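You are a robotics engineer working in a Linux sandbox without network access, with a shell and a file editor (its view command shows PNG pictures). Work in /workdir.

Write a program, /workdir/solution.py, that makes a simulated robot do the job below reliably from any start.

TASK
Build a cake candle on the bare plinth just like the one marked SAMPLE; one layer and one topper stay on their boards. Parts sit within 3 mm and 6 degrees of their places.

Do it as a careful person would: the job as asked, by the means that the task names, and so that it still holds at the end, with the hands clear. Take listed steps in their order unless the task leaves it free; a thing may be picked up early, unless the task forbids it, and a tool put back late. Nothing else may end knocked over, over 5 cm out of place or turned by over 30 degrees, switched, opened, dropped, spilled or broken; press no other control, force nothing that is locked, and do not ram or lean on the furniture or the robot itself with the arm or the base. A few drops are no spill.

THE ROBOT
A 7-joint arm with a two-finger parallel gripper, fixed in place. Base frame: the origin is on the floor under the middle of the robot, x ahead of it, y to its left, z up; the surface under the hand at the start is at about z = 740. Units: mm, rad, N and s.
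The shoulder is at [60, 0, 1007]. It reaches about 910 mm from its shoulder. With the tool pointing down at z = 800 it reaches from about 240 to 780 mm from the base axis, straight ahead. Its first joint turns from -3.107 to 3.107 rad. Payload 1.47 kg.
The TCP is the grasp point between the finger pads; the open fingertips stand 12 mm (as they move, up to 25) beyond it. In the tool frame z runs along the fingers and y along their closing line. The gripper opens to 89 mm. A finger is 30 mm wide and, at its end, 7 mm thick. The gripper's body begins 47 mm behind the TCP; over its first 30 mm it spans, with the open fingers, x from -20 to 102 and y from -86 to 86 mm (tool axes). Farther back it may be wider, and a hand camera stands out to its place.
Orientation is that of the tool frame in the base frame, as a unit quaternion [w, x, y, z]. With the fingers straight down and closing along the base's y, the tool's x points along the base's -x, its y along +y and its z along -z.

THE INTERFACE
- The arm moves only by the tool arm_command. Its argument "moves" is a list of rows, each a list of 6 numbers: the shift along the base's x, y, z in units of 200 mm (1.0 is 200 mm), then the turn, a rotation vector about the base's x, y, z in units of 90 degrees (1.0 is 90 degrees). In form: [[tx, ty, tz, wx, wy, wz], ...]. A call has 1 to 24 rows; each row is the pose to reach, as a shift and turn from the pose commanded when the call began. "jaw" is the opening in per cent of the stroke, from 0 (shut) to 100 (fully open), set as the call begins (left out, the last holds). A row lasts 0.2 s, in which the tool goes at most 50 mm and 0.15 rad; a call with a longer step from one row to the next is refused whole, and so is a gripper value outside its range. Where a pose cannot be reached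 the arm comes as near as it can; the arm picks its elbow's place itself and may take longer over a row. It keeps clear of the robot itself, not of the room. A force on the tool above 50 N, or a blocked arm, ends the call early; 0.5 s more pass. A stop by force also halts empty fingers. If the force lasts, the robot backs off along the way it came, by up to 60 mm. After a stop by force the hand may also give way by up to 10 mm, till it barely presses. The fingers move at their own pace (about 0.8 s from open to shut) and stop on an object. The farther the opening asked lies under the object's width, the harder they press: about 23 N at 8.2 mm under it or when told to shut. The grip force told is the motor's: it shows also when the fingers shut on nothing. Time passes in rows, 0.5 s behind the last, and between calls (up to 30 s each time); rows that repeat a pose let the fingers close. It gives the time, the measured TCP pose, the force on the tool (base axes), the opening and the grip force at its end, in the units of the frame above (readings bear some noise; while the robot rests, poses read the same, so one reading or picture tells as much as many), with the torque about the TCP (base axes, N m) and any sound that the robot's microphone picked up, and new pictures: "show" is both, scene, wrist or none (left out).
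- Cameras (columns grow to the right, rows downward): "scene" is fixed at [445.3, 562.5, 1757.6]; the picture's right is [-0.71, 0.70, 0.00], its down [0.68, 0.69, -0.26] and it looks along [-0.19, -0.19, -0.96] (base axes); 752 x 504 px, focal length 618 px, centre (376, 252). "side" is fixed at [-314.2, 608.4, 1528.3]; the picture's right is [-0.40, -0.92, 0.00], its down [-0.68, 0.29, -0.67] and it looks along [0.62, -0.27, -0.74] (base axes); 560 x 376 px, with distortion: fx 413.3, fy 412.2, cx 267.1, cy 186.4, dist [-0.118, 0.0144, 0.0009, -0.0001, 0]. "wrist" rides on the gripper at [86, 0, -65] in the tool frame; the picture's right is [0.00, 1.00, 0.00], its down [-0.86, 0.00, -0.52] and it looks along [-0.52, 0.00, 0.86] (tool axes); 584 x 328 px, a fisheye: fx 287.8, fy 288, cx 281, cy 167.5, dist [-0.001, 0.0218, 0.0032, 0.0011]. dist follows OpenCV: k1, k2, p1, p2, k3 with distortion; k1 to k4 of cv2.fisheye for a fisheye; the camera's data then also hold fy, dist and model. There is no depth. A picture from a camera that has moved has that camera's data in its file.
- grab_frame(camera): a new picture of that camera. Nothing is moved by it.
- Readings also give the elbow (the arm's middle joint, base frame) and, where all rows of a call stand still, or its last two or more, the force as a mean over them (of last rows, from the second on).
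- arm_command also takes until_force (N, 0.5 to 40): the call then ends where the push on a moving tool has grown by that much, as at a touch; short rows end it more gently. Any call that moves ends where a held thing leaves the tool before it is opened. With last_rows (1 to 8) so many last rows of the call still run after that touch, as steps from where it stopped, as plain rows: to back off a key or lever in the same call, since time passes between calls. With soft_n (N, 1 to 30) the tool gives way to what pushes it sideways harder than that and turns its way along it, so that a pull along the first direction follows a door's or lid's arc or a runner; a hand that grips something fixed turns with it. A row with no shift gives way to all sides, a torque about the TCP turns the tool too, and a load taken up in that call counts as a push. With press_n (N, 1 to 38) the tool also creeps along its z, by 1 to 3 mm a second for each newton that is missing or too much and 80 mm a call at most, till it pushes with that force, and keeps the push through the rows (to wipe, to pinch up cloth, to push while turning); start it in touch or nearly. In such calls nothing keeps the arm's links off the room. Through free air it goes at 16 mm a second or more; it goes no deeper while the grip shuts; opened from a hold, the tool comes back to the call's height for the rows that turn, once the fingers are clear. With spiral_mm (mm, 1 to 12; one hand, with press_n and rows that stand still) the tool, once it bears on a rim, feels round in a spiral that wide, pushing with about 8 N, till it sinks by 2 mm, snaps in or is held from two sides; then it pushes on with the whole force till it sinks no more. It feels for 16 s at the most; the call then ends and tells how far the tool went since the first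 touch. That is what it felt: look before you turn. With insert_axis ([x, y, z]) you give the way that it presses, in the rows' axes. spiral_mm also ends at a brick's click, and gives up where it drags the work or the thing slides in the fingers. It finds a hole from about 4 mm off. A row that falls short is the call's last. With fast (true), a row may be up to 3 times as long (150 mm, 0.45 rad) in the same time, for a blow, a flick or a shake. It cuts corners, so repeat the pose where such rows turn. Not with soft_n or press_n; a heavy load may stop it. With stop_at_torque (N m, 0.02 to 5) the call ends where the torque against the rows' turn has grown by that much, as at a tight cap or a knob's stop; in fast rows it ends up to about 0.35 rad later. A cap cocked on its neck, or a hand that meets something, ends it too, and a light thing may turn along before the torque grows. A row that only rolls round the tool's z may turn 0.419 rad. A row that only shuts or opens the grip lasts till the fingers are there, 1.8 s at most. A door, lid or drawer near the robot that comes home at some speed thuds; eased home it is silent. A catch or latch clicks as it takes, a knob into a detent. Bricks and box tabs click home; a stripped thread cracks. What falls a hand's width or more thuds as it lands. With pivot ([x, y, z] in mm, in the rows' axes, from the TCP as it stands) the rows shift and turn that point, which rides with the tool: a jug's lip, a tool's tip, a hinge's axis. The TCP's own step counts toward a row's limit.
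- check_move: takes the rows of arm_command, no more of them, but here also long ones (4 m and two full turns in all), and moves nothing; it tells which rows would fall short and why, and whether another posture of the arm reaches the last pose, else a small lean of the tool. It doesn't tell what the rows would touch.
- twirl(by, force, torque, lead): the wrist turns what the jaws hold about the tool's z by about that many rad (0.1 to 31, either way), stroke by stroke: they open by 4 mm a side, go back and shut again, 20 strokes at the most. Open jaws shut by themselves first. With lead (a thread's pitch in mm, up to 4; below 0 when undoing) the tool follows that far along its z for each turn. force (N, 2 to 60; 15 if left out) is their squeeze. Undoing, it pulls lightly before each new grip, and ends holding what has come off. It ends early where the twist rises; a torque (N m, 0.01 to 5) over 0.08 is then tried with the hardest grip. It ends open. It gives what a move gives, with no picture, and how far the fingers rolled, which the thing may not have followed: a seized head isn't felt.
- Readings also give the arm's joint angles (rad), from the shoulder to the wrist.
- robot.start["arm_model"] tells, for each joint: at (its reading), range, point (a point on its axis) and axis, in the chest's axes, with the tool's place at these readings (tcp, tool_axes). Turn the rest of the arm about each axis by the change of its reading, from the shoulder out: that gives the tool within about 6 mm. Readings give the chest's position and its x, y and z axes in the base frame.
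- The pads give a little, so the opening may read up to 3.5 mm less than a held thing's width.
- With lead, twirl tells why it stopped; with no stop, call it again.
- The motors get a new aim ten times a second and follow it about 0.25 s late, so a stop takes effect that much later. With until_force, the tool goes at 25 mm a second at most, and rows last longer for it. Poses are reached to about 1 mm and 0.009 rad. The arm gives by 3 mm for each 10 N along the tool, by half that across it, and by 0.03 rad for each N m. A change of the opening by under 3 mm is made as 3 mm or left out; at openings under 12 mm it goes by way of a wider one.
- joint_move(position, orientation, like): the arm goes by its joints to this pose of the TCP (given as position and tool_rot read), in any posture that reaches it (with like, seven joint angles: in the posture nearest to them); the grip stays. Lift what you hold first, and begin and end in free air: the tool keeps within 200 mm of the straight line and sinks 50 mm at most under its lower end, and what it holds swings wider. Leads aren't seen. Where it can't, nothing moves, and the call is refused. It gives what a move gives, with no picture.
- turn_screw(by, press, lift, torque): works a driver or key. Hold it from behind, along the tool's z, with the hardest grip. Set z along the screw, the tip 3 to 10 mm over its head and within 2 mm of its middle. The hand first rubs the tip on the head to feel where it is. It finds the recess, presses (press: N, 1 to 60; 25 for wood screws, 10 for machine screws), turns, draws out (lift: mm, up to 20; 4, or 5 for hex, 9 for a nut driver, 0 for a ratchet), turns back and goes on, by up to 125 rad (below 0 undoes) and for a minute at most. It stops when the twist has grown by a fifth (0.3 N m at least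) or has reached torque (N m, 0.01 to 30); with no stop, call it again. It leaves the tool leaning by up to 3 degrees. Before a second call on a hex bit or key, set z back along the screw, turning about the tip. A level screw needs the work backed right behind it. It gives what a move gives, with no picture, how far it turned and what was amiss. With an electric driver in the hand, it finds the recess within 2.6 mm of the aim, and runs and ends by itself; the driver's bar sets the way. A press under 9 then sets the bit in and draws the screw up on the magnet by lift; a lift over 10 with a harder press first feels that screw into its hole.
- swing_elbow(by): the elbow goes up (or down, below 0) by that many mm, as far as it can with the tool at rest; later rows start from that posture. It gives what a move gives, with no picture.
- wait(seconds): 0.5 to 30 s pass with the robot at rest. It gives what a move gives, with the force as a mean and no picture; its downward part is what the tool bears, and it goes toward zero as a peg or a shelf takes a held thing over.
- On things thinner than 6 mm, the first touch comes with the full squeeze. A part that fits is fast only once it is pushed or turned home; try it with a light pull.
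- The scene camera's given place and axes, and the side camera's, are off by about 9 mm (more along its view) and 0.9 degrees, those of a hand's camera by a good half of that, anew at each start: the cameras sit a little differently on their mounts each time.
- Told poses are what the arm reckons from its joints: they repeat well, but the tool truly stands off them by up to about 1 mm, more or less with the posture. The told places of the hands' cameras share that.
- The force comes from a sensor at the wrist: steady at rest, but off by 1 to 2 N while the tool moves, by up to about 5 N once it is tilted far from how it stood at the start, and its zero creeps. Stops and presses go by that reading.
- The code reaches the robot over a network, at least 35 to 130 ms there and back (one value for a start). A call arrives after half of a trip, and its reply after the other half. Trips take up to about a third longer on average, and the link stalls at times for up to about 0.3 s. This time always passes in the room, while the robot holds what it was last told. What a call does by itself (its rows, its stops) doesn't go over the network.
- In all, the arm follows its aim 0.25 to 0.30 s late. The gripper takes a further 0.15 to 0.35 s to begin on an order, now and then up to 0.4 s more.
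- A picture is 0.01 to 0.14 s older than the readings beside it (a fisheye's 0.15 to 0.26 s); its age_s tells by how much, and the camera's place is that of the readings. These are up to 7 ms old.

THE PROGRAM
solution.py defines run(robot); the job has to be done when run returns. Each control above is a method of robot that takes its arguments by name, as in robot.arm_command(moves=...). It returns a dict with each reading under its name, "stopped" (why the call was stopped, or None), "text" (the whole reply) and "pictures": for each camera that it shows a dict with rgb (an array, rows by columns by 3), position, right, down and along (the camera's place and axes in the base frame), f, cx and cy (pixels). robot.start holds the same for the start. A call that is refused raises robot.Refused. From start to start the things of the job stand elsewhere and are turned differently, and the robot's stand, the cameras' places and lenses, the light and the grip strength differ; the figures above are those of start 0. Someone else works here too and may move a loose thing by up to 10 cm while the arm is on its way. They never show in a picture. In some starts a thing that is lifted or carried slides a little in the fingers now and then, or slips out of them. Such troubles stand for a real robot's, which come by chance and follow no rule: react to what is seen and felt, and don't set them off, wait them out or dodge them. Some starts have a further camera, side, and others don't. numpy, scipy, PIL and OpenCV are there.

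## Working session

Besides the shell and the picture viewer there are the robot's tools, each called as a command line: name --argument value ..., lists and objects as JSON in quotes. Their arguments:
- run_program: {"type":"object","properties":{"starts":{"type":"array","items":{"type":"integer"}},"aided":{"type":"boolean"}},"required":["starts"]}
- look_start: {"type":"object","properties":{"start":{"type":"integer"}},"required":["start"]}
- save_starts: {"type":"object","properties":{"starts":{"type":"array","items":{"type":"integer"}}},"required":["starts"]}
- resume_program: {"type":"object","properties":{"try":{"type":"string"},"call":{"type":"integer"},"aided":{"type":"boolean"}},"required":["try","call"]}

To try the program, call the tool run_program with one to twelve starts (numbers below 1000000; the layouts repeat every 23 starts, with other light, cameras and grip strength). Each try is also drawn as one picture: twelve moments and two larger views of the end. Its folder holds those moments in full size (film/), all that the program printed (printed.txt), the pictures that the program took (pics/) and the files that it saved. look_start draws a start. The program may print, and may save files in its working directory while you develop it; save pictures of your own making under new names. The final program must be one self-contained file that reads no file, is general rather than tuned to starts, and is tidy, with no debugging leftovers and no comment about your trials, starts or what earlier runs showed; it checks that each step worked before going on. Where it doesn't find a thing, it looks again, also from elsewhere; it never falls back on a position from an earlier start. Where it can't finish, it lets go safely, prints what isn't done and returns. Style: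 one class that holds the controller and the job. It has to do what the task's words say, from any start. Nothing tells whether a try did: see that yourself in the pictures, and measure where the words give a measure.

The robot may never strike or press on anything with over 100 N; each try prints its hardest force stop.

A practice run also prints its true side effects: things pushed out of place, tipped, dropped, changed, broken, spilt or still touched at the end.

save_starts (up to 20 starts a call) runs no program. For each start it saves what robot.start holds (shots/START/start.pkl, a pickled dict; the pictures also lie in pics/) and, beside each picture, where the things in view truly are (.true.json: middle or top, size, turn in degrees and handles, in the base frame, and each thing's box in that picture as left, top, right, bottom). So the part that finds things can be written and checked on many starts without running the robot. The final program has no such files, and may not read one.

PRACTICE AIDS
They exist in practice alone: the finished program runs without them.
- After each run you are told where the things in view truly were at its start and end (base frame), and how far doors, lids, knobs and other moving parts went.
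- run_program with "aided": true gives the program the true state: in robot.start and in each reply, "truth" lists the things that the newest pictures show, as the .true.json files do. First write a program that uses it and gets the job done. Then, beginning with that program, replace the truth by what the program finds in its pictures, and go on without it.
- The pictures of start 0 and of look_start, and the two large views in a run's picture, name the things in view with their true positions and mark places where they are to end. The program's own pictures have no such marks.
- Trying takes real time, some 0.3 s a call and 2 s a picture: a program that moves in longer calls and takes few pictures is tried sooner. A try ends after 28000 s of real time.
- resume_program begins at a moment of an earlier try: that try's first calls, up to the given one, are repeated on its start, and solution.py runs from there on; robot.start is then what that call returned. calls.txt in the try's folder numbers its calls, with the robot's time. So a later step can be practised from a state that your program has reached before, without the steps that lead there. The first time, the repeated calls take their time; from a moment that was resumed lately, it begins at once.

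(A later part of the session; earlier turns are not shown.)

```bash
cd /workdir && ls && wc -l src/*.py && cat build.py && cat src/s0.py src/s1.py
```

```text
build.py
cal0.py
cfg.py
cfg_lay.py
cfg_top.py
col1.py
col2.py
core.py
data.py
dev.py
drops.py
e1.py
e2.py
e3.py
e4.py
geo.py
lay.py
lg.py
lib0.py
m004.npy
mont.py
mover.py
nt.sh
pics
rec.py
res.py
runs
sh.py
shots
solution.py
src
src_v1
start0
stress.py
t1.py
t10.py
t11.py
t12.py
t13.py
t14.py
t15.py
t16.py
t2.py
t20.py
t21.py
t22.py
t23.py
t24.py
t25.py
t3.py
t4.py
t5.py
t6.py
t7.py
t8.py
t9.py
tr.py
v
  276 src/s0.py
  154 src/s1.py
   72 src/s2.py
  111 src/s3.py
  170 src/s4.py
  117 src/s5.py
  148 src/s6.py
  268 src/s7.py
   92 src/s8.py
 1408 total
import sys,glob
parts=sorted(glob.glob('src/s[0-9].py'))
core=''.join(open(p).read() for p in parts)
open('core.py','w').write(core)
extra=''.join(open(f).read() for f in sys.argv[1:])
open('solution.py','w').write(core+extra)
"""Builds a copy of the sample cake candle on the bare plinth.

Lengths are in mm, angles in rad, and a pose is a 4 x 4 matrix in the base frame. A part's
origin is the middle of the face that it stands on, with z up and x along its longer side.
"""
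import contextlib
import functools
import itertools
from types import SimpleNamespace as Record

import cv2
import numpy as np
from scipy import ndimage, optimize, spatial
from scipy.spatial.transform import Rotation

# The arm and the hand.
STROKE = 89.0
STRAIGHTEST_ELBOW = 0.68
FINGERS = [0, 1, 4, 5]      # which of the hand's boxes are the fingers
CAMERA_DOWN = 0.54          # the tool's pitch at which the wrist camera looks straight down
MAP_STEP = 2.5
APPROACH = 45.0             # the length of the guarded way down to a part
TOUCH = 7.0                 # the force, in N, that ends a guarded move
PICK_PLAY, RELEASE_PLAY = 14.0, 7.0     # how much wider than a part the fingers open

# The kit.
TABLE_HEIGHT = 740.0
BOARD = np.array([168.0, 296.0, 12.0])
PLINTH = np.array([172.0, 80.0, 16.0])
LAYER = np.array([136.0, 50.0, 12.0])
WICKS = (-26.0, 26.0)
WICK_LENGTH = 87.0
PEG_HOLES = (0.0, -52.0, 52.0)
PEG_LENGTH = 9.0
LAYER_COUNT = 5

# Where the camera goes: distances and bearings of the usual and of a wider survey, and the views
# of the plinth as a turn of the hand and the camera's place ahead of, beside and above it.
SURVEYS = ((400, 530, 660, 790), (-0.55, 0.0, 0.55)), ((720, 590, 460), (-0.8, -0.27, 0.27, 0.8))
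PLINTH_VIEWS = ((0.0, 0, 70, 225), (-1.2, 115, 0, 195), (-2.4, 120, 0, 200), (0.0, 165, 0, 200),
                (0.0, 0, -70, 225), (1.2, 52, 0, 215), (2.4, 115, 0, 195))

# Tolerances of the job, and how often a part is tried.
PLACE_ERROR = 3.0
TURN_ERROR = np.radians(6)
TRIES = 12

LAYERS = ("brown", "pink", "yellow", "cream", "white", "green")
PEGGED = ("heart", "strawberry", "macaron", "blueberry")

# Logarithms of brightness, red/green and blue/green, less those of the grey table.
COLOURS = {
    "brown": (-0.7, 0.33, -0.19), "pink": (0.1, 0.42, 0.15), "yellow": (-0.1, 0.19, -0.82),
    "cream": (0.3, 0.07, -0.21), "white": (0.3, 0.02, -0.01), "green": (-0.1, -0.23, -0.36),
    "heart": (-0.2, 0.76, 0.34), "strawberry": (-0.8, 1.2, -0.08), "macaron": (0.0, 0.27, 0.49),
    "blueberry": (-0.6, -0.22, 0.46), "swirl": (0.0, 0.06, -0.095),
    "wood": (-0.7, 0.31, -0.26), "table": (0.0, 0.0, 0.0),
}
# Radius against height of the round toppers, and of the heart's foot.
PROFILES = {
    "swirl": ((7.5, 0), (10.2, 2), (11, 4.5), (9.8, 8.5), (7.8, 12.5), (3.6, 18)),
    "strawberry": ((5.5, 0), (8.8, 3), (10.4, 8), (9.8, 13), (7.4, 18.5), (2.8, 24)),
    "macaron": ((8.5, 0), (10.8, 2.5), (10.8, 14.5), (8, 17), (2, 18)),
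    "blueberry": ((4.5, 0), (8, 3.5), (9.4, 8.5), (8.6, 13), (6.5, 16.5)),
    "heart": ((6.3, 0), (6.3, 2)),
    "lump": ((15, 10),),        # what any topper fits into, however it lies
}
# The tilts at which a topper comes to rest when it isn't upright.
RESTING_TILTS = {"swirl": (90, 128), "strawberry": (101,), "macaron": (90, 180),
                 "blueberry": (100, 150, 180), "heart": (92,)}

UP = np.array([0.0, 0.0, 1.0])
MOTIONS = np.eye(6)
OUTWARD = np.array([(np.cos(angle), np.sin(angle)) for angle in np.radians(range(0, 360, 8))])


class Setback(Exception):
    """Something went otherwise than planned; the step is worth another try."""


def shift(x=0.0, y=0.0, z=0.0):
    frame = np.eye(4)
    frame[:3, 3] = x, y, z
    return frame


def turn(x=0.0, y=0.0, z=0.0):
    frame = np.eye(4)
    frame[:3, :3] = cv2.Rodrigues(np.array([x, y, z], float))[0]
    return frame


def pose(axes, position):
    frame = shift(*position)
    frame[:3, :3] = axes
    return frame


def apply(frame, points):
    return np.asarray(points) @ frame[:3, :3].T + frame[:3, 3]


def offset(start, goal):
    """The shift and the rotation vector, in base axes, that lead from one pose to another."""
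    rotation = Rotation.from_matrix(goal[:3, :3] @ start[:3, :3].T)
    return goal[:3, 3] - start[:3, 3], rotation.as_rotvec()


def gap(first, second):
    return np.linalg.norm(first[:3, 3] - second[:3, 3])


def heading(frame):
    return np.arctan2(frame[1, 0], frame[0, 0])


def tilt(frame):
    return np.arccos(np.clip(frame[2, 2], -1, 1))


def turn_between(first, second):
    cosine = (np.vdot(first[:3, :3], second[:3, :3]) - 1) / 2
    return np.arccos(np.clip(cosine, -1, 1))


def hand_axes(bearing, pitch):
    """The tool pointing down, with its camera towards `bearing`, then pitched that way."""
    return turn(z=bearing) @ turn(x=np.pi) @ turn(y=pitch)


def direction(angle):
    return np.stack([np.cos(angle), np.sin(angle), np.zeros_like(angle)], -1)


def circle(count):
    return direction(np.arange(count) * 2 * np.pi / count)


def grid(*axes):
    return np.stack(np.meshgrid(*axes, indexing="ij"), -1).astype(float)


def peak(score):
    """The row and column of a map's maximum, to a fraction of a cell; None if on the border."""
    row, column = np.unravel_index(score.argmax(), score.shape)
    if not (0 < row < score.shape[0] - 1 and 0 < column < score.shape[1] - 1):
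        return None
    before, middle, after = np.c_[score[row - 1:row + 2, column], score[row, column - 1:column + 2]]
    return (row, column) + (before - after) / (2 * (before + after - 2 * middle) - 1e-12)


def box_points(low, high, step):
    """Points on the faces of a box."""
    counts = (np.subtract(high, low) / step).astype(int) + 2
    points = grid(*map(np.linspace, low, high, counts)).reshape(-1, 3)
    return points[((points == low) | (points == high)).any(1)]


def outline(points):
    return cv2.convexHull(np.float32(points[:, :2]))


def distance_to(polygon, points):
    """How near points come to an outline, seen from above; below zero inside it."""
    return -max(cv2.pointPolygonTest(polygon, (x, y), True) for x, y, _ in points)


def slab(size, below=0.0):
    """The corners of a box that stands on the origin, sunk by so much."""
    return box_points(size * (-0.5, -0.5, 0), size * (0.5, 0.5, 1), np.inf) - below * UP


def fingertip(opening):
    """How far the fingertips stand beyond the TCP."""
    return np.sqrt(55.0 ** 2 - (opening / 2 - 9.035) ** 2) - 30.04


def backed_off(tool, way):
    """The tool moved upwards, but square to its closing line, so that the pads rub on nothing."""
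    up = UP - tool[:3, 1] * tool[2, 1]
    return shift(*way * up / np.linalg.norm(up)) @ tool


def hand_boxes(opening):
    """The hand as boxes (low corner, high corner) in the tool frame, the fingers first."""
    half, tip = opening / 2, fingertip(opening)
    one_side = np.array([[(-15, half, tip - 14), (15, half + 8, tip)],
                         [(-15, half, tip - 36), (15, half + 16, tip - 14)],
                         [(-20, half, -47), (20, half + 30, tip - 36)],
                         [(-10, half, -85), (10, 61 + 0.29 * opening, tip - 50)]])
    other_side = np.sort(one_side * (1, -1, 1), axis=1)
    body = [[(-20, -58, -77), (20, 58, -47)], [(-40, -58, -190), (40, 58, -77)],
            [(-60, -60, -290), (60, 60, -190)]]
    camera = [[(30, -22, -130), (105, 22, -56)]]
    return np.concatenate([one_side, other_side, body, camera])


@functools.lru_cache(None)
def hand_points(*openings):
    """Points on the fingers and on the rest of the hand, at each of these openings."""
    boxes = np.array([hand_boxes(opening) for opening in openings])
    parts = (boxes[:, FINGERS], 2.5), (np.delete(boxes, FINGERS, axis=1), 8)
    return [np.unique(np.concatenate([box_points(*box, step) for box in part.reshape(-1, 2, 3)]),
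                      axis=0) for part, step in parts]


@functools.lru_cache(None)
def shape(kind):
    """Points on a part's surface, in its own frame."""
    if kind in LAYERS:
        points = box_points(LAYER * (-0.5, -0.5, 0), LAYER * (0.5, 0.5, 1), 4)
        return points[np.linalg.norm(np.maximum(np.abs(points[:, :2]) - (58, 15), 0), axis=1) < 11]
    radii, heights = np.transpose(PROFILES[kind])
    levels = np.union1d(heights, np.arange(0, heights[-1], 3))
    rings = [circle(24) * np.interp(level, heights, radii) + level * UP for level in levels]
    if kind == "heart":
        rings += [circle(24)[:, [0, 2, 1]] * radius + (x, y, 17) for x in (-5.6, 5.6)
                  for y, radius in ((-6, 3.6), (-3.5, 6), (3.5, 6), (6, 3.6))]
    if kind in PEGGED:
        rings += [circle(12) * radius - UP * PEG_LENGTH * share
                  for radius, share in ((3.5, 0.4), (3.5, 0.85), (2.4, 1))]
    return np.concatenate(rings)


def spins(kind):
    """The turns about its own axis that leave a part looking the same."""
    count = 2 if kind in LAYERS or kind == "heart" else 24
    return np.array([turn(z=angle) for angle in np.arange(count) * 2 * np.pi / count])


@functools.lru_cache(None)
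def grips(kind):
    """The ways to hold a part, the safest first: its width there, and the tool in its frame."""
    places, pitches, asides = [0], np.arange(-4, 9) * 0.2, (0, -5, 5, -9, 9, -12, 12)
    if kind in LAYERS:
        places, pitches, asides = np.arange(-45, 46, 15), np.arange(-2, 5) * 0.15, [0]
        edge = shift(0, LAYER[1] / 2 - 5, LAYER[2] / 2) @ turn(x=-np.pi / 2)
        faces = [(LAYER[1], shift(z=LAYER[2] / 2))]
        faces += [(LAYER[2], edge @ spin) for spin in spins(kind)]
    elif kind == "heart":
        faces = [(12, shift(z=13)), (23, shift(z=17) @ turn(z=np.pi / 2))]
    else:
        radius, height = max(PROFILES[kind])
        faces = [(2 * radius, shift(z=height))]
    ways = []
    for (rank, (width, face)), along, pitch, aside, depth in itertools.product(
            enumerate(faces), places, pitches, asides, (10, 7.5, 6, 4.5, 3)):
        pad = min(15 - abs(aside), depth)
        cost = 2 * abs(pitch) + abs(along) / 25 + 6 / pad + abs(aside) / 50 + 1.5 * bool(rank)
        grasp = shift(along) @ face @ hand_axes(0, pitch)
        ways.append((cost, width, grasp @ shift(-aside, 0, depth - fingertip(width))))
    return [way[1:] for way in sorted(ways, key=lambda way: way[0])]


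def key_points(kind):
    """What is looked for in a picture: a layer's wick holes, or the middle of a topper."""
    return grid(WICKS, [0], LAYER[2:]).reshape(2, 3) if kind in LAYERS else np.array([10 * UP])


def likeness(colours, kind):
    """From 0 to 1, how well colours suit a kind of thing, lit or shaded; 0 where unseen."""
    light, *tint = COLOURS[kind]
    hue = np.linalg.norm(colours[..., 1:] - tint, axis=-1) / (0.03 + 0.2 * np.hypot(*tint))
    shade = np.maximum(np.abs(colours[..., 0] - light + 0.15) - 0.55, 0) / 0.2
    return np.nan_to_num(np.exp(-(hue ** 2 + shade ** 2) / 2))


def ring_mean(image, inner, outer, step, side=(0, 0)):
    """The mean over a ring round each cell of a map, or over the ring's half on one side."""
    span = np.arange(-int(outer / step), int(outer / step) + 1) * step
    cells = grid(span, span)
    radius = np.linalg.norm(cells, axis=-1)
    ring = (inner <= radius) & (radius <= outer) & (cells @ side >= 0)
    return cv2.filter2D(np.float32(image), -1, np.float32(ring / ring.sum()))


class CakeBuilder:
    """The arm's controller and the job."""

    def __init__(self, robot):
        self.robot = robot
        self.state = robot.start
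        self.arm = robot.start["arm_model"]
        self.chest = pose(np.transpose(self.state["chest axes"]), self.state["chest position"])
        self.shoulder = apply(self.chest, self.arm["point"][1])
        x, y, z = self.arm["tool_axes"] @ np.subtract(self.arm["point"][5], self.arm["tcp"])
        links = np.linalg.norm(np.diff(self.arm["point"][1::2], axis=0), axis=1)
        self.wrist, self.arm_length = z * UP, links.sum() + np.hypot(x, y)
        self.lens = robot.start["pictures"]["wrist"]
        axes = np.transpose([self.lens[axis] for axis in ("right", "down", "along")])
        camera = pose(Rotation.from_matrix(axes).as_matrix(), self.lens["position"])
        self.mount = np.linalg.inv(self.tool) @ camera
        self.table = TABLE_HEIGHT
        self.table_colour = np.zeros(3, np.float32)
        self.plinth = self.sample = self.granite = self.bare = self.held = None
        self.boards, self.parts, self.steps = [], [], []
        self.setbacks = 0
        self.dbg2 = []

    # ---------------------------------------------------------------- the arm

    @property
    def tool(self):
        w, x, y, z = self.state["tool_rot"]
        return pose(Rotation.from_quat([x, y, z, w]).as_matrix(), self.state["position"])

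    def bearing(self, point):
        return np.arctan2(point[1] - self.shoulder[1], point[0] - self.shoulder[0])

    def forward(self, joints):
        """The tool's pose and the Jacobian at these joint angles."""
        frame, points, axes = self.chest, [], []
        changes = joints - self.arm["at"]
        for point, axis, change in zip(self.arm["point"], self.arm["axis"], changes):
            points.append(apply(frame, point))
            axes.append(frame[:3, :3] @ axis)
            joint = turn(*np.multiply(axis, change))
            joint[:3, 3] = point - joint[:3, :3] @ point
            frame = frame @ joint
        tool = frame @ pose(np.transpose(self.arm["tool_axes"]), self.arm["tcp"])
        return tool, np.c_[np.cross(axes, tool[:3, 3] - points), axes].T

    def solve(self, goal):
        """Joint angles that reach a pose with the elbow up and room to spare, or None."""
        if np.linalg.norm(apply(goal, self.wrist) - self.shoulder) > self.arm_length:
            return None
        low, high = np.transpose(self.arm["range"])
        low[6], high[6] = low[6] + 0.3, high[6] - 0.3
        weights = np.repeat([1 / 300, 1], 3)
        for wrist_roll in (0.0, 2.2, -2.2):
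            joints = np.array([self.bearing(goal[:3, 3]), 0.4, 0, 1.8, wrist_roll, 1.2, 0])
            joints[6] = heading(np.linalg.inv(self.forward(joints)[0]) @ goal)
            for _ in range(20):
                tool, jacobian = self.forward(joints)
                error = np.concatenate(offset(tool, goal)) * weights
                if np.linalg.norm(error) < 1e-3:
                    joints = (joints + np.pi) % (2 * np.pi) - np.pi
                    if joints[5] > 0.3 and np.all((low + 0.06 < joints) & (joints < high - 0.06)):
                        return joints
                    break
                jacobian = np.delete(jacobian, 2, axis=1) * weights[:, None]
                step = np.linalg.solve(jacobian.T @ jacobian + 1e-4 * np.eye(6), jacobian.T @ error)
                joints += np.insert(step, 2, 0) / max(1, np.abs(step).max() / 0.6)
                joints[3] = max(joints[3], STRAIGHTEST_ELBOW)
        return None

    def within_reach(self, goal):
        """The pose, drawn towards the shoulder by as much as the arm needs."""
        inward = -direction(self.bearing(goal[:3, 3]))
        for back in range(0, 200, 5):
            if self.solve(shift(*back * inward) @ goal) is not None:
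                return shift(*back * inward) @ goal
        return goal

    def raised(self, tool, hold=None):
        """The pose, lifted so that the hand and its load would pass over the wicks."""
        points, hold = list(hand_points(20, STROKE)), hold or self.held
        if hold:
            points.append(apply(np.linalg.inv(hold.grasp), shape(hold.part.kind)))
        lowest = (np.concatenate(points) @ tool[2, :3]).min() + tool[2, 3]
        return shift(z=max(self.table + PLINTH[2] + WICK_LENGTH + 10 - lowest, 0)) @ tool

    def update(self, reply):
        """Takes in the readings after a move, and notices when the load has been lost."""
        self.state = reply
        if self.held and reply["gripper_width"] < 5:
            part, self.held = self.held.part, None
            part.pose, part.dropped = shift(*self.tool[:2, 3], self.table + BOARD[2] / 2), True
            raise Setback(f"the {part.kind} part slipped out of the fingers")

    def command(self, poses, **options):
        offsets = [offset(self.tool, goal) for goal in poses]
        rows = [np.r_[way / 200, rotation / (np.pi / 2)].tolist() for way, rotation in offsets]
        self.update(self.robot.arm_command(moves=rows, **options))

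    def move(self, *goals, pace=40.0, settle=1, **options):
        """Goes through the goals on straight lines; tells how far from the last it ends."""
        poses, start = [], self.tool
        for goal in goals:
            way, rotation = offset(start, goal)
            rows = int(max(np.linalg.norm(way) / pace, np.linalg.norm(rotation) / 0.125)) + 1
            for share in np.linspace(0, 1, rows + 1)[1:]:
                axes = (turn(*rotation * share) @ start)[:3, :3]
                poses.append(pose(axes, start[:3, 3] + way * share))
            start = goal
        poses += [start] * settle
        for first in range(0, len(poses), 24):
            self.command(poses[first:first + 24], **options)
            if self.state["stopped"] or gap(self.tool, poses[first:first + 24][-1]) > 8:
                break
        return gap(self.tool, start)

    def set_opening(self, opening):
        self.command([self.tool] * 3, jaw=float(np.clip(100 * opening / STROKE, 0, 100)))

    def rise(self):
        clear = self.raised(self.tool)
        if gap(clear, self.tool) > 2 and self.move(self.within_reach(clear), settle=0) > 8:
            raise Setback("the hand could not rise")

    def repose(self, goal, joints):
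        """Goes by the joints to a pose well above the goal, so as to bring the elbow up again."""
        start, goal = (self.within_reach(shift(z=55) @ end) for end in (self.tool, goal))
        self.move(start, settle=0)
        x, y, z, w = Rotation.from_matrix(goal[:3, :3]).as_quat()
        with contextlib.suppress(self.robot.Refused):
            self.update(self.robot.joint_move(position=goal[:3, 3].tolist(),
                                              orientation=[w, x, y, z], like=joints.tolist()))

    def travel(self, goal, opening=None):
        """Goes up, across by way of the joints' own path, and down to a pose in free air."""
        over = self.within_reach(self.raised(goal))
        joints = self.solve(over)
        if joints is None:
            raise Setback("a pose is out of reach")
        options = {} if opening is None else {"jaw": min(100 * opening / STROKE, 100.0)}
        self.rise()
        for again in (False, True):
            if again or abs(self.state["joint angles"][2]) > 0.6:
                self.repose(over, joints)
            start = np.array(self.state["joint angles"])
            shares = np.linspace(0, 1, int(np.abs(joints - start).max() / 0.5) + 2)[1:-1]
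            way = [self.raised(self.forward(start + (joints - start) * s)[0]) for s in shares]
            if self.move(*way, over, settle=2, **options) < 3 and turn_between(self.tool, over) < 0.03:
                break
        else:
            raise Setback("the arm did not get where it was going")
        if gap(over, goal) > 1 and self.move(goal, settle=2) > 3:
            raise Setback("the arm was held up on its way down")
```

```bash
cd /workdir && cat src/s7.py
```

```text
    # ---------------------------------------------------------------- planning

    def headroom(self, ignored):
        """A function that tells how far a tool pose must rise to clear all but these parts."""
        reliefs = self.relief(1.5, ignored), self.relief(5, ignored)

        def lift(tool, openings, allowed=0.0):
            needed = 0.0
            for points, relief, spare in zip(hand_points(*openings), reliefs, (1.4, 4)):
                points = apply(tool, points)
                needed = max(needed, (relief(points) - points[:, 2]).max() + spare)
                if needed > allowed:
                    return None
            return needed
        return lift

    def holds(self, part, lift, rough=False, count=None):
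        """The ways to take a part up, the safest first; rough ones heed only where a topper is."""
        kind, frame = part.kind, part.pose
        if rough:
            cloud = apply(frame, shape(kind))
            kind, frame = "lump", shift(*np.mean(outline(cloud), (0, 1)), cloud[:, 2].min())
        frames, outward = frame @ spins(kind), hand_axes(self.bearing(frame[:3, 3]), 0)
        for play, (width, grasp) in itertools.product((PICK_PLAY, RELEASE_PLAY), grips(kind)[:count]):
            tools = [tool for tool in frames @ grasp if tool[2, 2] < -0.7 and abs(tool[2, 1]) < 0.6]
            tools.sort(key=lambda tool: turn_between(tool, outward) + 9 * abs(tool[2, 1])
                       + 9 * abs(tool[:3, 1] @ part.pose[:3, 2]))
            for tool in tools:
                above = backed_off(tool, APPROACH)
                if (lift(tool, (width, width + play)) is not None
                        and all(self.solve(way) is not None for way in (above, tool))):
                    yield Record(part=part, width=width, play=play, rough=rough, taken=tool,
                                 above=above, grasp=np.linalg.inv(part.pose) @ tool)
                    break

    def placing(self, hold, sites, start, lift):
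        """The tool pose that leaves the part at one of the sites, and how far it then sinks."""
        threaded = hold.part.kind not in PEGGED and gap(sites[0], self.plinth) < 70
        slide = 3 if not threaded else 24 if hold.part.kind in LAYERS else 15
        goals = [goal for goal in sites @ hold.grasp if goal[2, 2] < 0.1 and abs(goal[2, 1]) < 0.6]
        goals.sort(key=lambda goal: turn_between(goal, start) + gap(goal, start) / 200)
        for goal in goals:
            rise = lift(goal, (hold.width, hold.width + RELEASE_PLAY), slide)
            if rise is not None:
                goal = shift(z=rise) @ goal
                if all(self.solve(way) is not None for way in (goal, self.raised(goal, hold))):
                    return goal, rise
        return None

    def plan(self, part, sites, rough):
        """A hold by which the part can be both taken and left at one of the sites; or None."""
        lift = self.headroom([part])
        holds = self.holds(part, lift, rough) if sites else ()
        return next((hold for hold in holds if self.placing(hold, sites, hold.taken, lift)), None)

    def free_sites(self, part, attitudes):
        """Poses in which the part, in such an attitude and any heading, would rest in the open."""
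        ground, around, wider = (self.relief(margin, [part]) for margin in (0, 22, 90))
        spots = [apply(board, grid(range(-60, 61, 20), range(-120, 121, 20), [0]).reshape(-1, 3))
                 for board in self.boards]
        spots = np.r_[np.concatenate(spots)[:, :2], np.unique((self.bare.data / 20).round() * 20, axis=0)]
        radii = np.linalg.norm(spots - self.shoulder[:2], axis=1)
        spots = spots[(380 < radii) & (radii < 660) & (around(spots) < ground(spots) + 1)
                      & (ground(spots) < self.table + BOARD[2] + 1)]
        costs = np.linalg.norm(spots - part.pose[:2, 3], axis=1)
        costs += 150 * (wider(spots) > self.table + 45)
        points, sites = shape(part.kind), []
        for spot in spots[costs.argsort()]:
            level, outward = ground(spot), direction(self.bearing(spot))
            for attitude, angle in itertools.product(attitudes, np.radians(range(0, 360, 30))):
                site = shift(*spot, level - apply(attitude, points)[:, 2].min()) @ turn(z=angle) @ attitude
                cloud = apply(site, points[::7] * 1.2)
                facing = part.kind in LAYERS or abs(site[2, 2]) > 0.7 or site[:3, 2] @ outward > 0.4
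                known = level > self.table + 1 or self.bare.query(cloud[:, :2])[0].max() < 10
                if facing and known and around(cloud).max() - 1 < level < ground(cloud).min() + 1:
                    sites.append(site)
            if len(sites) > 200:
                break
        return sites

    def way_out(self, part, movable):
        """The shortest free shift after which a layer could be gripped; or None."""
        relief, lift = self.relief(2, [part, *movable]), self.headroom([part, *movable])
        points, table = apply(part.pose, shape(part.kind)[::3]), outline(self.bare.data)
        passable = np.maximum(relief(points), points[:, 2].min() + 3)
        flat = shift(*points.mean(0)[:2]) @ turn(z=heading(part.pose))

        def suits(way):
            ground = relief(apply(shift(*way) @ flat, shape(part.kind)))
            moved = Record(kind=part.kind, pose=shift(*way[:2], ground.max()) @ flat)
            return (np.mean(ground > ground.max() - 1) > 0.8
                    and distance_to(table, [moved.pose[:3, 3]]) < 0
                    and next(self.holds(moved, lift, count=12), None))

        for length, out in itertools.product(range(15, 160, 10), apply(turn(z=heading(flat)), circle(16))):
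            swept = points + np.arange(length, 0, -5)[:, None, None] * out
            if np.all(relief(swept) <= passable) and all(suits(out * (length - s)) for s in (0, 10)):
                return out * length
        return None

    # ---------------------------------------------------------------- handling

    def pick(self, part, sites, rough=False):
        """Takes a part up so that it can be left at one of the sites; False if there is no way."""
        hold = self.plan(part, sites, rough)
        if hold is None:
            return False
        self.note("pick", part.kind, hold.grasp[:3, 3].round(1), round(np.pi - tilt(hold.grasp), 2), "rough" * rough)
        self.travel(hold.above, hold.width + hold.play)
        if not self.still_there(part):
            raise Setback(f"the {part.kind} part has been moved")
        if self.move(hold.taken, pace=8, until_force=TOUCH) > 3:
            raise Setback(f"something is in the way at the {part.kind} part")
        self.set_opening(0)
        if abs(self.state["gripper_width"] - hold.width) > (22 if rough else 4):
            self.set_opening(hold.width + hold.play)
            raise Setback(f"the {part.kind} part was not gripped properly")
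        self.held = hold
        if self.move(hold.above, pace=20, settle=0) > 5:
            raise Setback(f"the {part.kind} part did not come free")
        return True

    def lower(self, goal, slide=0.0, force=TOUCH):
        """Lowers the held part till it touches; tells how far above the goal that was."""
        self.move(goal if slide else shift(z=-2) @ goal, pace=8, until_force=force)
        return self.tool[2, 3] - goal[2, 3]

    def release(self):
        hold, self.held = self.held, None
        self.set_opening(hold.width + RELEASE_PLAY)
        if abs(self.tool[2, 1]) > 0.1:
            self.move(backed_off(self.tool, 30), pace=15, settle=0)
        self.rise()

    def put_on_cake(self, seats):
        """Threads or plugs the held part into one of these seats, given in the plinth's frame."""
        def placing():
            sites = [self.plinth @ seat for seat in seats]
            found = self.placing(hold, sites, self.tool, self.headroom([hold.part]))
            if found is None:
                raise Setback(f"the {kind} part cannot be brought to its place")
            return found

        hold, kind = self.held, self.held.part.kind
        goal, _ = placing()
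        self.watch_plinth(goal)
        goal, slide = placing()
        self.travel(self.raised(goal))
        short = self.lower(goal, slide)
        self.note("lowered", kind, round(short, 1), round(slide, 1))
        if short > (2 if kind in PEGGED else 12):
            short = self.lower(goal, slide, 2 * TOUCH)
            self.note("pushed", round(short, 1))
        if kind not in LAYERS and short > 7:
            self.command([self.tool] * 2, press_n=10, spiral_mm=5, insert_axis=[0, 0, -1])
            short = self.lower(pose(goal[:3, :3], [*self.tool[:2, 3], goal[2, 3]]), slide)
            self.note("spiral", round(short, 1))
        if short > (7 if kind in PEGGED else 12):
            raise Setback(f"the {kind} part did not go down to its seat")
        hold.part.pose = goal @ np.linalg.inv(hold.grasp)
        hold.part.pose[2, 3] -= slide
        self.release()

    def watch_plinth(self, goal):
        """Checks the plinth's place from beside the goal, where the held part doesn't hide it."""
        over = self.raised(goal)
        upright = hand_axes(heading(over @ turn(y=-np.pi / 4)), 0) if over[2, 2] > -0.85 else over
        sides = [pose(upright[:3, :3], over[:3, 3] + side * upright[:3, 1]) for side in (-115, 115)]
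        sample = outline(self.sample_clouds()[0])
        sides.sort(key=lambda side: gap(side, self.tool) + 150 * (distance_to(sample, [side[:3, 3]]) < 50))
        for beside in sides:
            self.travel(self.within_reach(self.raised(beside)))
            found = self.track_plinth([self.photograph()])
            self.note("plinth", self.dbg, self.plinth[:2, 3].round(1))
            if found:
                return
        raise Setback("the plinth is no longer where it was")

    def set_aside(self, part):
        """Moves a part into the open, upright or as near to that as can be; False if it can't."""
        choices = [([np.eye(4)], False)]
        if part.kind in LAYERS:
            choices.append(([turn(x=lean) for lean in (-0.97, 0.97)], False))
        else:
            if tilt(part.pose) > 2:
                choices.append((turn(x=np.pi / 2) @ spins(part.kind), False))
            choices.append(([pose(part.pose[:3, :3], (0, 0, 0))], True))
        for attitudes, rough in choices:
            sites = self.free_sites(part, attitudes)
            if self.pick(part, sites, rough):
                break
        else:
            return False
        goal, slide = self.placing(self.held, sites, self.held.taken, self.headroom([part]))
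        self.note("aside", part.kind, goal[:3, 3].round(), round(tilt(goal @ np.linalg.inv(self.held.grasp)), 2))
        self.travel(shift(z=20) @ goal)
        if self.lower(goal, slide) > 8:
            raise Setback(f"something is in the way of the {part.kind} part")
        part.pose = shift(z=-slide) @ goal @ np.linalg.inv(self.held.grasp)
        self.release()
        return True

    def needed(self, but):
        kinds = [step.kind for step in self.steps if not step.done]
        return [part for part in self.parts if part is not but and part.kind in kinds]

    def clear(self, cloud, part):
        """Sets aside another part of the cake that lies in or beside this cloud, if there is one."""
        for other in self.needed(part):
            if distance_to(outline(cloud), apply(other.pose, shape(other.kind))) < 18:
                if self.inspect(other) and not self.set_aside(other):
                    self.make_room(other)
                return True
        return False

    def make_room(self, part):
        """Drags a layer that is hemmed in or too far away to where the fingers can take it."""
        cloud = apply(part.pose, shape(part.kind))
        for movable in ([], self.needed(part)):
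            way = self.way_out(part, movable) if part.kind in LAYERS else None
            if way is not None:
                break
        if way is not None and not movable:
            self.drag(part, way)
        elif not self.clear(cloud if way is None else np.r_[cloud, cloud + way], part):
            raise Setback(f"the {part.kind} part cannot be gripped")

    def drag(self, part, way):
        """Presses the spread fingertips lightly on a layer and draws it along."""
        spread, lift = 60, self.headroom([part])
        cloud, steep = apply(part.pose, shape(part.kind)), tilt(part.pose) > 0.7
        touches = []
        for side, back, pitch in itertools.product((-1, 1), (15, 5, -5, 25), np.arange(5) * 0.15):
            bearing = heading(part.pose) + side * np.pi / 2
            corner = cloud.mean(0) - back * direction(bearing)
            under = np.abs((cloud - corner) @ direction(bearing) - 15) < 15
            if under.any() and back < 20 + 10 * steep:
                corner[2] = cloud[under, 2].max()
                tool = shift(*corner) @ hand_axes(bearing, pitch) @ shift(15, 0, -fingertip(spread))
                touches.append((10 * pitch + corner[2] * (-1 if steep else 1) + abs(back - 15) / 20, tool))
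        for _, touch in sorted(touches, key=lambda touch: touch[0]):
            way_points = shift(z=APPROACH) @ touch, touch, shift(*way / 2) @ touch, shift(*way) @ touch
            if all(lift(tool, (spread,)) is not None and self.solve(tool) is not None
                   for tool in way_points):
                break
        else:
            raise Setback(f"the {part.kind} part is out of reach")
        self.note("drag", part.kind, way.round(), round(np.pi - tilt(touch), 2))
        self.travel(way_points[0], spread)
        if not self.still_there(part):
            raise Setback(f"the {part.kind} part has been moved")
        if self.move(shift(z=-4) @ touch, pace=8, until_force=3) > 10:
            raise Setback(f"something is in the way at the {part.kind} part")
        strokes = int(np.linalg.norm(way) / 30) + 1
        for stroke in [np.zeros(3)] + [way / strokes] * strokes:
            self.move(shift(*stroke) @ self.tool, pace=1.5, settle=3, press_n=TOUCH,
                      insert_axis=[0, 0, -1])
        part.pose = shift(*way) @ part.pose
        self.rise()

    def let_go(self):
        """Puts what the hand holds back where it was taken, and lifts the hand clear."""
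        if self.held:
            self.travel(self.held.above)
            self.lower(self.held.taken)
            self.release()
        self.rise()
```

```bash
cd /workdir && cat src/s8.py src/s6.py
```

```text
    # ---------------------------------------------------------------- the job

    def is_seated(self, part, step):
        seat = self.plinth @ step.seats[0]
        x, y, z = apply(np.linalg.inv(seat), part.pose[:3, 3])
        turned = min(turn_between(seat @ spin, part.pose) for spin in spins(part.kind))
        self.note("seat", part.kind, np.round([x, y, z, np.degrees(turned)], 1))
        turned = turned if len(step.seats) == 2 else tilt(part.pose)
        return np.hypot(x, y) < PLACE_ERROR and abs(z) < PLACE_ERROR and turned < TURN_ERROR

    def advance(self, part, step):
        """Brings a part to its seat, or else into a state from which that will be easier."""
        choices = [step.seats]
        fallen = tilt(part.pose) > 0.6
        if fallen and part.kind in PEGGED:
            taken = [other.seats[0][0, 3] for other in self.steps[LAYER_COUNT:] if other.done]
            choices.append([shift(along, 0, LAYER_COUNT * LAYER[2]) @ spin
                            for along in PEG_HOLES if along not in taken for spin in spins("swirl")])
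        for seats in choices:
            if self.pick(part, [self.plinth @ seat for seat in seats]):
                return self.put_on_cake(seats)
        if not self.set_aside(part):
            self.make_room(part)

    def fetch(self, kind):
        """The nearest loose part of a kind, freshly measured."""
        for part in self.parts:
            if part.dropped and part.kind != kind:
                self.inspect(part)
        for place in ("as last seen", "anywhere", "on the cake"):
            if place == "anywhere":
                self.take_stock(kind)
            elif place == "on the cake":
                self.parts.append(Record(kind=kind, pose=shift(z=20) @ self.plinth, dropped=True))
            parts = [part for part in self.parts if part.kind == kind]
            for part in sorted(parts, key=lambda part: gap(part.pose, self.tool)):
                if self.inspect(part):
                    return part
        raise Setback(f"the {kind} part was not found")

    def work_on(self, step):
        """One round of looking and handling; tells whether the step's part is seen in its seat."""
        part = self.fetch(step.kind)
        if self.is_seated(part, step):
            self.forget(part)
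            step.done = True
        elif not self.clear(apply(self.plinth, slab(LAYER)), part):
            self.advance(part, step)
        return step.done

    def prepare(self):
        self.take_stock()
        self.study_sample()
        return True

    def persist(self, task, tries):
        """Repeats a task till it reports success; looks round afresh at every second setback."""
        self.setbacks, stale = 0, False
        for _ in range(tries):
            try:
                self.let_go()
                if stale and self.steps:
                    self.take_stock()
                stale = False
                if task():
                    return True
            except (Setback, self.robot.Refused) as setback:
                print(f"Setback: {setback}.")
                self.setbacks += 1
                stale = self.setbacks % 2 == 0
        return False

    def build(self):
        if self.persist(self.prepare, 3):
            for step in self.steps:
                if not self.persist(functools.partial(self.work_on, step), TRIES):
                    break
        self.persist(lambda: True, 3)
        left = [step.kind for step in self.steps if not step.done]
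        if not self.steps:
            print("Not done: the sample was not read, so nothing was built.")
        elif left:
            print(f"Not done: these parts are not in place: {', '.join(left)}.")
        else:
            print("The cake candle is finished.")

    def note(self, *words):
        pass


def run(robot):
    CakeBuilder(robot).build()
    # ---------------------------------------------------------------- looking around

    def survey(self, wide):
        """Views straight down over the area that the room's fixed camera watches."""
        scene = self.robot.start["pictures"]["scene"]
        along = np.array(scene["along"])
        middle = self.bearing(scene["position"] + along * (self.table - scene["position"][2]) / along[2])
        radii, bearings = SURVEYS[wide]
        views = []
        for row, radius in enumerate(radii):
            for bearing in middle + np.array(bearings[::(-1) ** row]):
                spot = np.r_[self.shoulder[:2], self.table] + radius * direction(bearing)
                views.append(self.without(self.look(spot + 310 * UP, [spot])))
        return views

    def study_plinth(self, survey):
        """Locates the bare plinth and calibrates the camera on it; tells whether that worked."""
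        score, top = self.find_plinth(survey)
        if score < 0.35:
            return False
        centre, views = top[:3, 3], []
        for swing, back, aside, height in PLINTH_VIEWS:
            bearing = self.bearing(centre) + swing
            eye = centre + apply(turn(z=bearing), (back, aside, height))
            views.append(self.look(eye, [centre], bearing))
        top = self.calibrate(views + survey, top)
        self.plinth = None if top is None else self.find_wicks(views, top)
        if self.plinth is None:
            return False
        self.table = self.plinth[2, 3] - PLINTH[2]
        patterns = [self.texture(view, self.plinth, PLINTH[:2] - 8, 0.5) for view in views]
        self.granite = np.clip(np.median(patterns, 0), -0.25, 0.25)
        return True

    def study_sample(self):
        """Reads the sample from beside it, and lists the steps that copy it."""
        cake = apply(self.sample, slab(LAYER * (1, 1, LAYER_COUNT + 2)))
        near = -np.sign(self.sample[:3, 1] @ direction(self.bearing(self.sample[:3, 3])))
        for aside in (150 * near, -150 * near, 190 * near, 110 * near):
            view = self.look(apply(self.sample, (0, aside, 230)), cake)
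            seen = self.find_sample([view])
            layers = seen and self.read_stripes(view, seen[0])
            if layers:
                break
        else:
            raise Setback("the sample could not be read")
        top, toppers = seen
        way = 1 if top[:3, 0] @ self.plinth[:3, 0] > 0 else -1
        places = [(kind, 0, level) for level, kind in enumerate(layers)]
        places += [(kind, way * along, LAYER_COUNT) for kind, along in zip(toppers, PEG_HOLES)]
        places += [("swirl", along, LAYER_COUNT) for along in WICKS]
        self.steps = [Record(kind=kind, done=False,
                             seats=[shift(along, 0, level * LAYER[2]) @ spin for spin in spins(kind)])
                      for kind, along, level in places]
        print("The sample, from the bottom up:", ", ".join(layers + toppers))

    def take_stock(self, wanted=None):
        """Finds where everything stands; looks again from elsewhere while something is missing."""
        views = []
        for wide in (False, True):
            views += self.survey(wide)
            if self.granite is None:
                self.table_colour = np.nanmedian(
                    [view.image[20:170:4, 100:-100:4] for view in views[3:]], (0, 1, 2))
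            if not (self.study_plinth(views) if self.granite is None else self.track_plinth(views)):
                missing = "the plinth"
                continue
            others = [self.without(view, *self.cake_clouds()) for view in views]
            chart = self.mosaic(views, self.table + BOARD[2] / 2)
            boards, sample = self.find_boards(*chart), self.find_sample(others)
            if len(boards) < 2 or sample is None:
                missing = "the sample" if sample is None else "a board"
                continue
            self.boards, self.bare = boards, self.find_bare_table(*chart)
            self.sample = sample[0] @ shift(z=-LAYER_COUNT * LAYER[2])
            self.list_parts([self.without(view, np.concatenate(self.sample_clouds()))
                             for view in others])
            if wide or wanted is None or any(part.kind == wanted for part in self.parts):
                return
        raise Setback(f"{missing} was not found")

    def list_parts(self, views):
        """Renews the list of loose parts; those that the views don't show stay as last known."""
        known, self.parts = self.parts, []
        for kind in LAYERS + PEGGED + ("swirl",):
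            count = len(WICKS) if kind == "swirl" else 1
            count -= sum(step.done and step.kind == kind for step in self.steps)
            found = self.find_parts(kind, views)
            found += [part for part in known if part.kind == kind
                      and all(gap(part.pose, other.pose) > 22 for other in found)]
            self.parts += found[:count]

    def inspect(self, part):
        """Measures a part from above its supposed place; tells whether it is there."""
        kind, keys = part.kind, apply(part.pose, key_points(part.kind))
        middle = keys.mean(0)
        for angle in self.bearing(middle) + self.setbacks + np.array([np.pi / 2, 0]):
            views = [self.look(middle + side * direction(angle) + 215 * UP, keys)
                     for side in (-70, 70)]
            if gap(part.pose, self.plinth) < 100 and not self.track_plinth(views):
                raise Setback("the plinth is no longer where it was")
            twins = [apply(self.plinth @ step.seats[0], shape(kind) * 1.2)
                     for step in self.steps if step.done and step.kind == kind]
            views = [self.without(view, np.concatenate(self.sample_clouds()), *twins)
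                     for view in views]
            for rise in (0, 35, 65, -35):
                fits = self.measure(part, views, keys + rise * UP)
                if fits:
                    part.pose = max(fits, key=lambda fit: fit[1] - gap(fit[0], part.pose) / 300)[0]
                    part.dropped = False
                    self.settle(part)
                    return True
        self.forget(part)
        return False

    def measure(self, part, views, keys):
        """The good fits of a part in two views, near to where its key points are supposed."""
        kind, middle, fits = part.kind, keys.mean(0), []
        seen = [self.sightings(kind, view, middle[2])[:2 if kind in LAYERS else 4] for view in views]
        for pair in [(keys, keys), *itertools.product(*seen)]:
            centres = np.mean(pair, 1)
            if (np.linalg.norm(self.triangulate(views, centres) - middle) < 140
                    and np.linalg.norm(np.diff(centres, axis=0)) < 70):
                fits.append(self.measure_layer(kind, views, pair) if kind in LAYERS else
                            self.measure_topper(kind, views, pair, part.pose))
                self.note("measured", kind, round(fits[-1][1], 2), self.dbg, fits[-1][0][:3, 3].round(1))
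        return [(frame, quality) for frame, quality in fits if quality > 0.55]

    def forget(self, part):
        self.parts = [other for other in self.parts if other is not part]

    def settle(self, part):
        """Corrects a part's measured height to that of the surface that it evidently rests on."""
        points = apply(part.pose, shape(part.kind))
        ground = self.relief(0, [part], wicks=False)(points).max()
        levels = [points[:, 2].min()] + [part.pose[2, 3]] * bool(tilt(part.pose) < 0.01)
        error = min(np.subtract(levels, ground), key=abs)
        if abs(error) < 4.5:
            part.pose = shift(z=-error) @ part.pose

    def still_there(self, part):
        """Checks from close by that a part has not been moved since it was measured."""
        view = self.without(self.photograph())
        level = np.c_[part.pose[:2, :3], np.zeros((2, 3))]
        frame, quality = self.fit(part.kind, [view], part.pose, level)
        self.note("close", part.kind, round(quality, 2), (frame - part.pose)[:3, 3].round(1))
        return quality > 0.35 and gap(frame, part.pose) < 4
```

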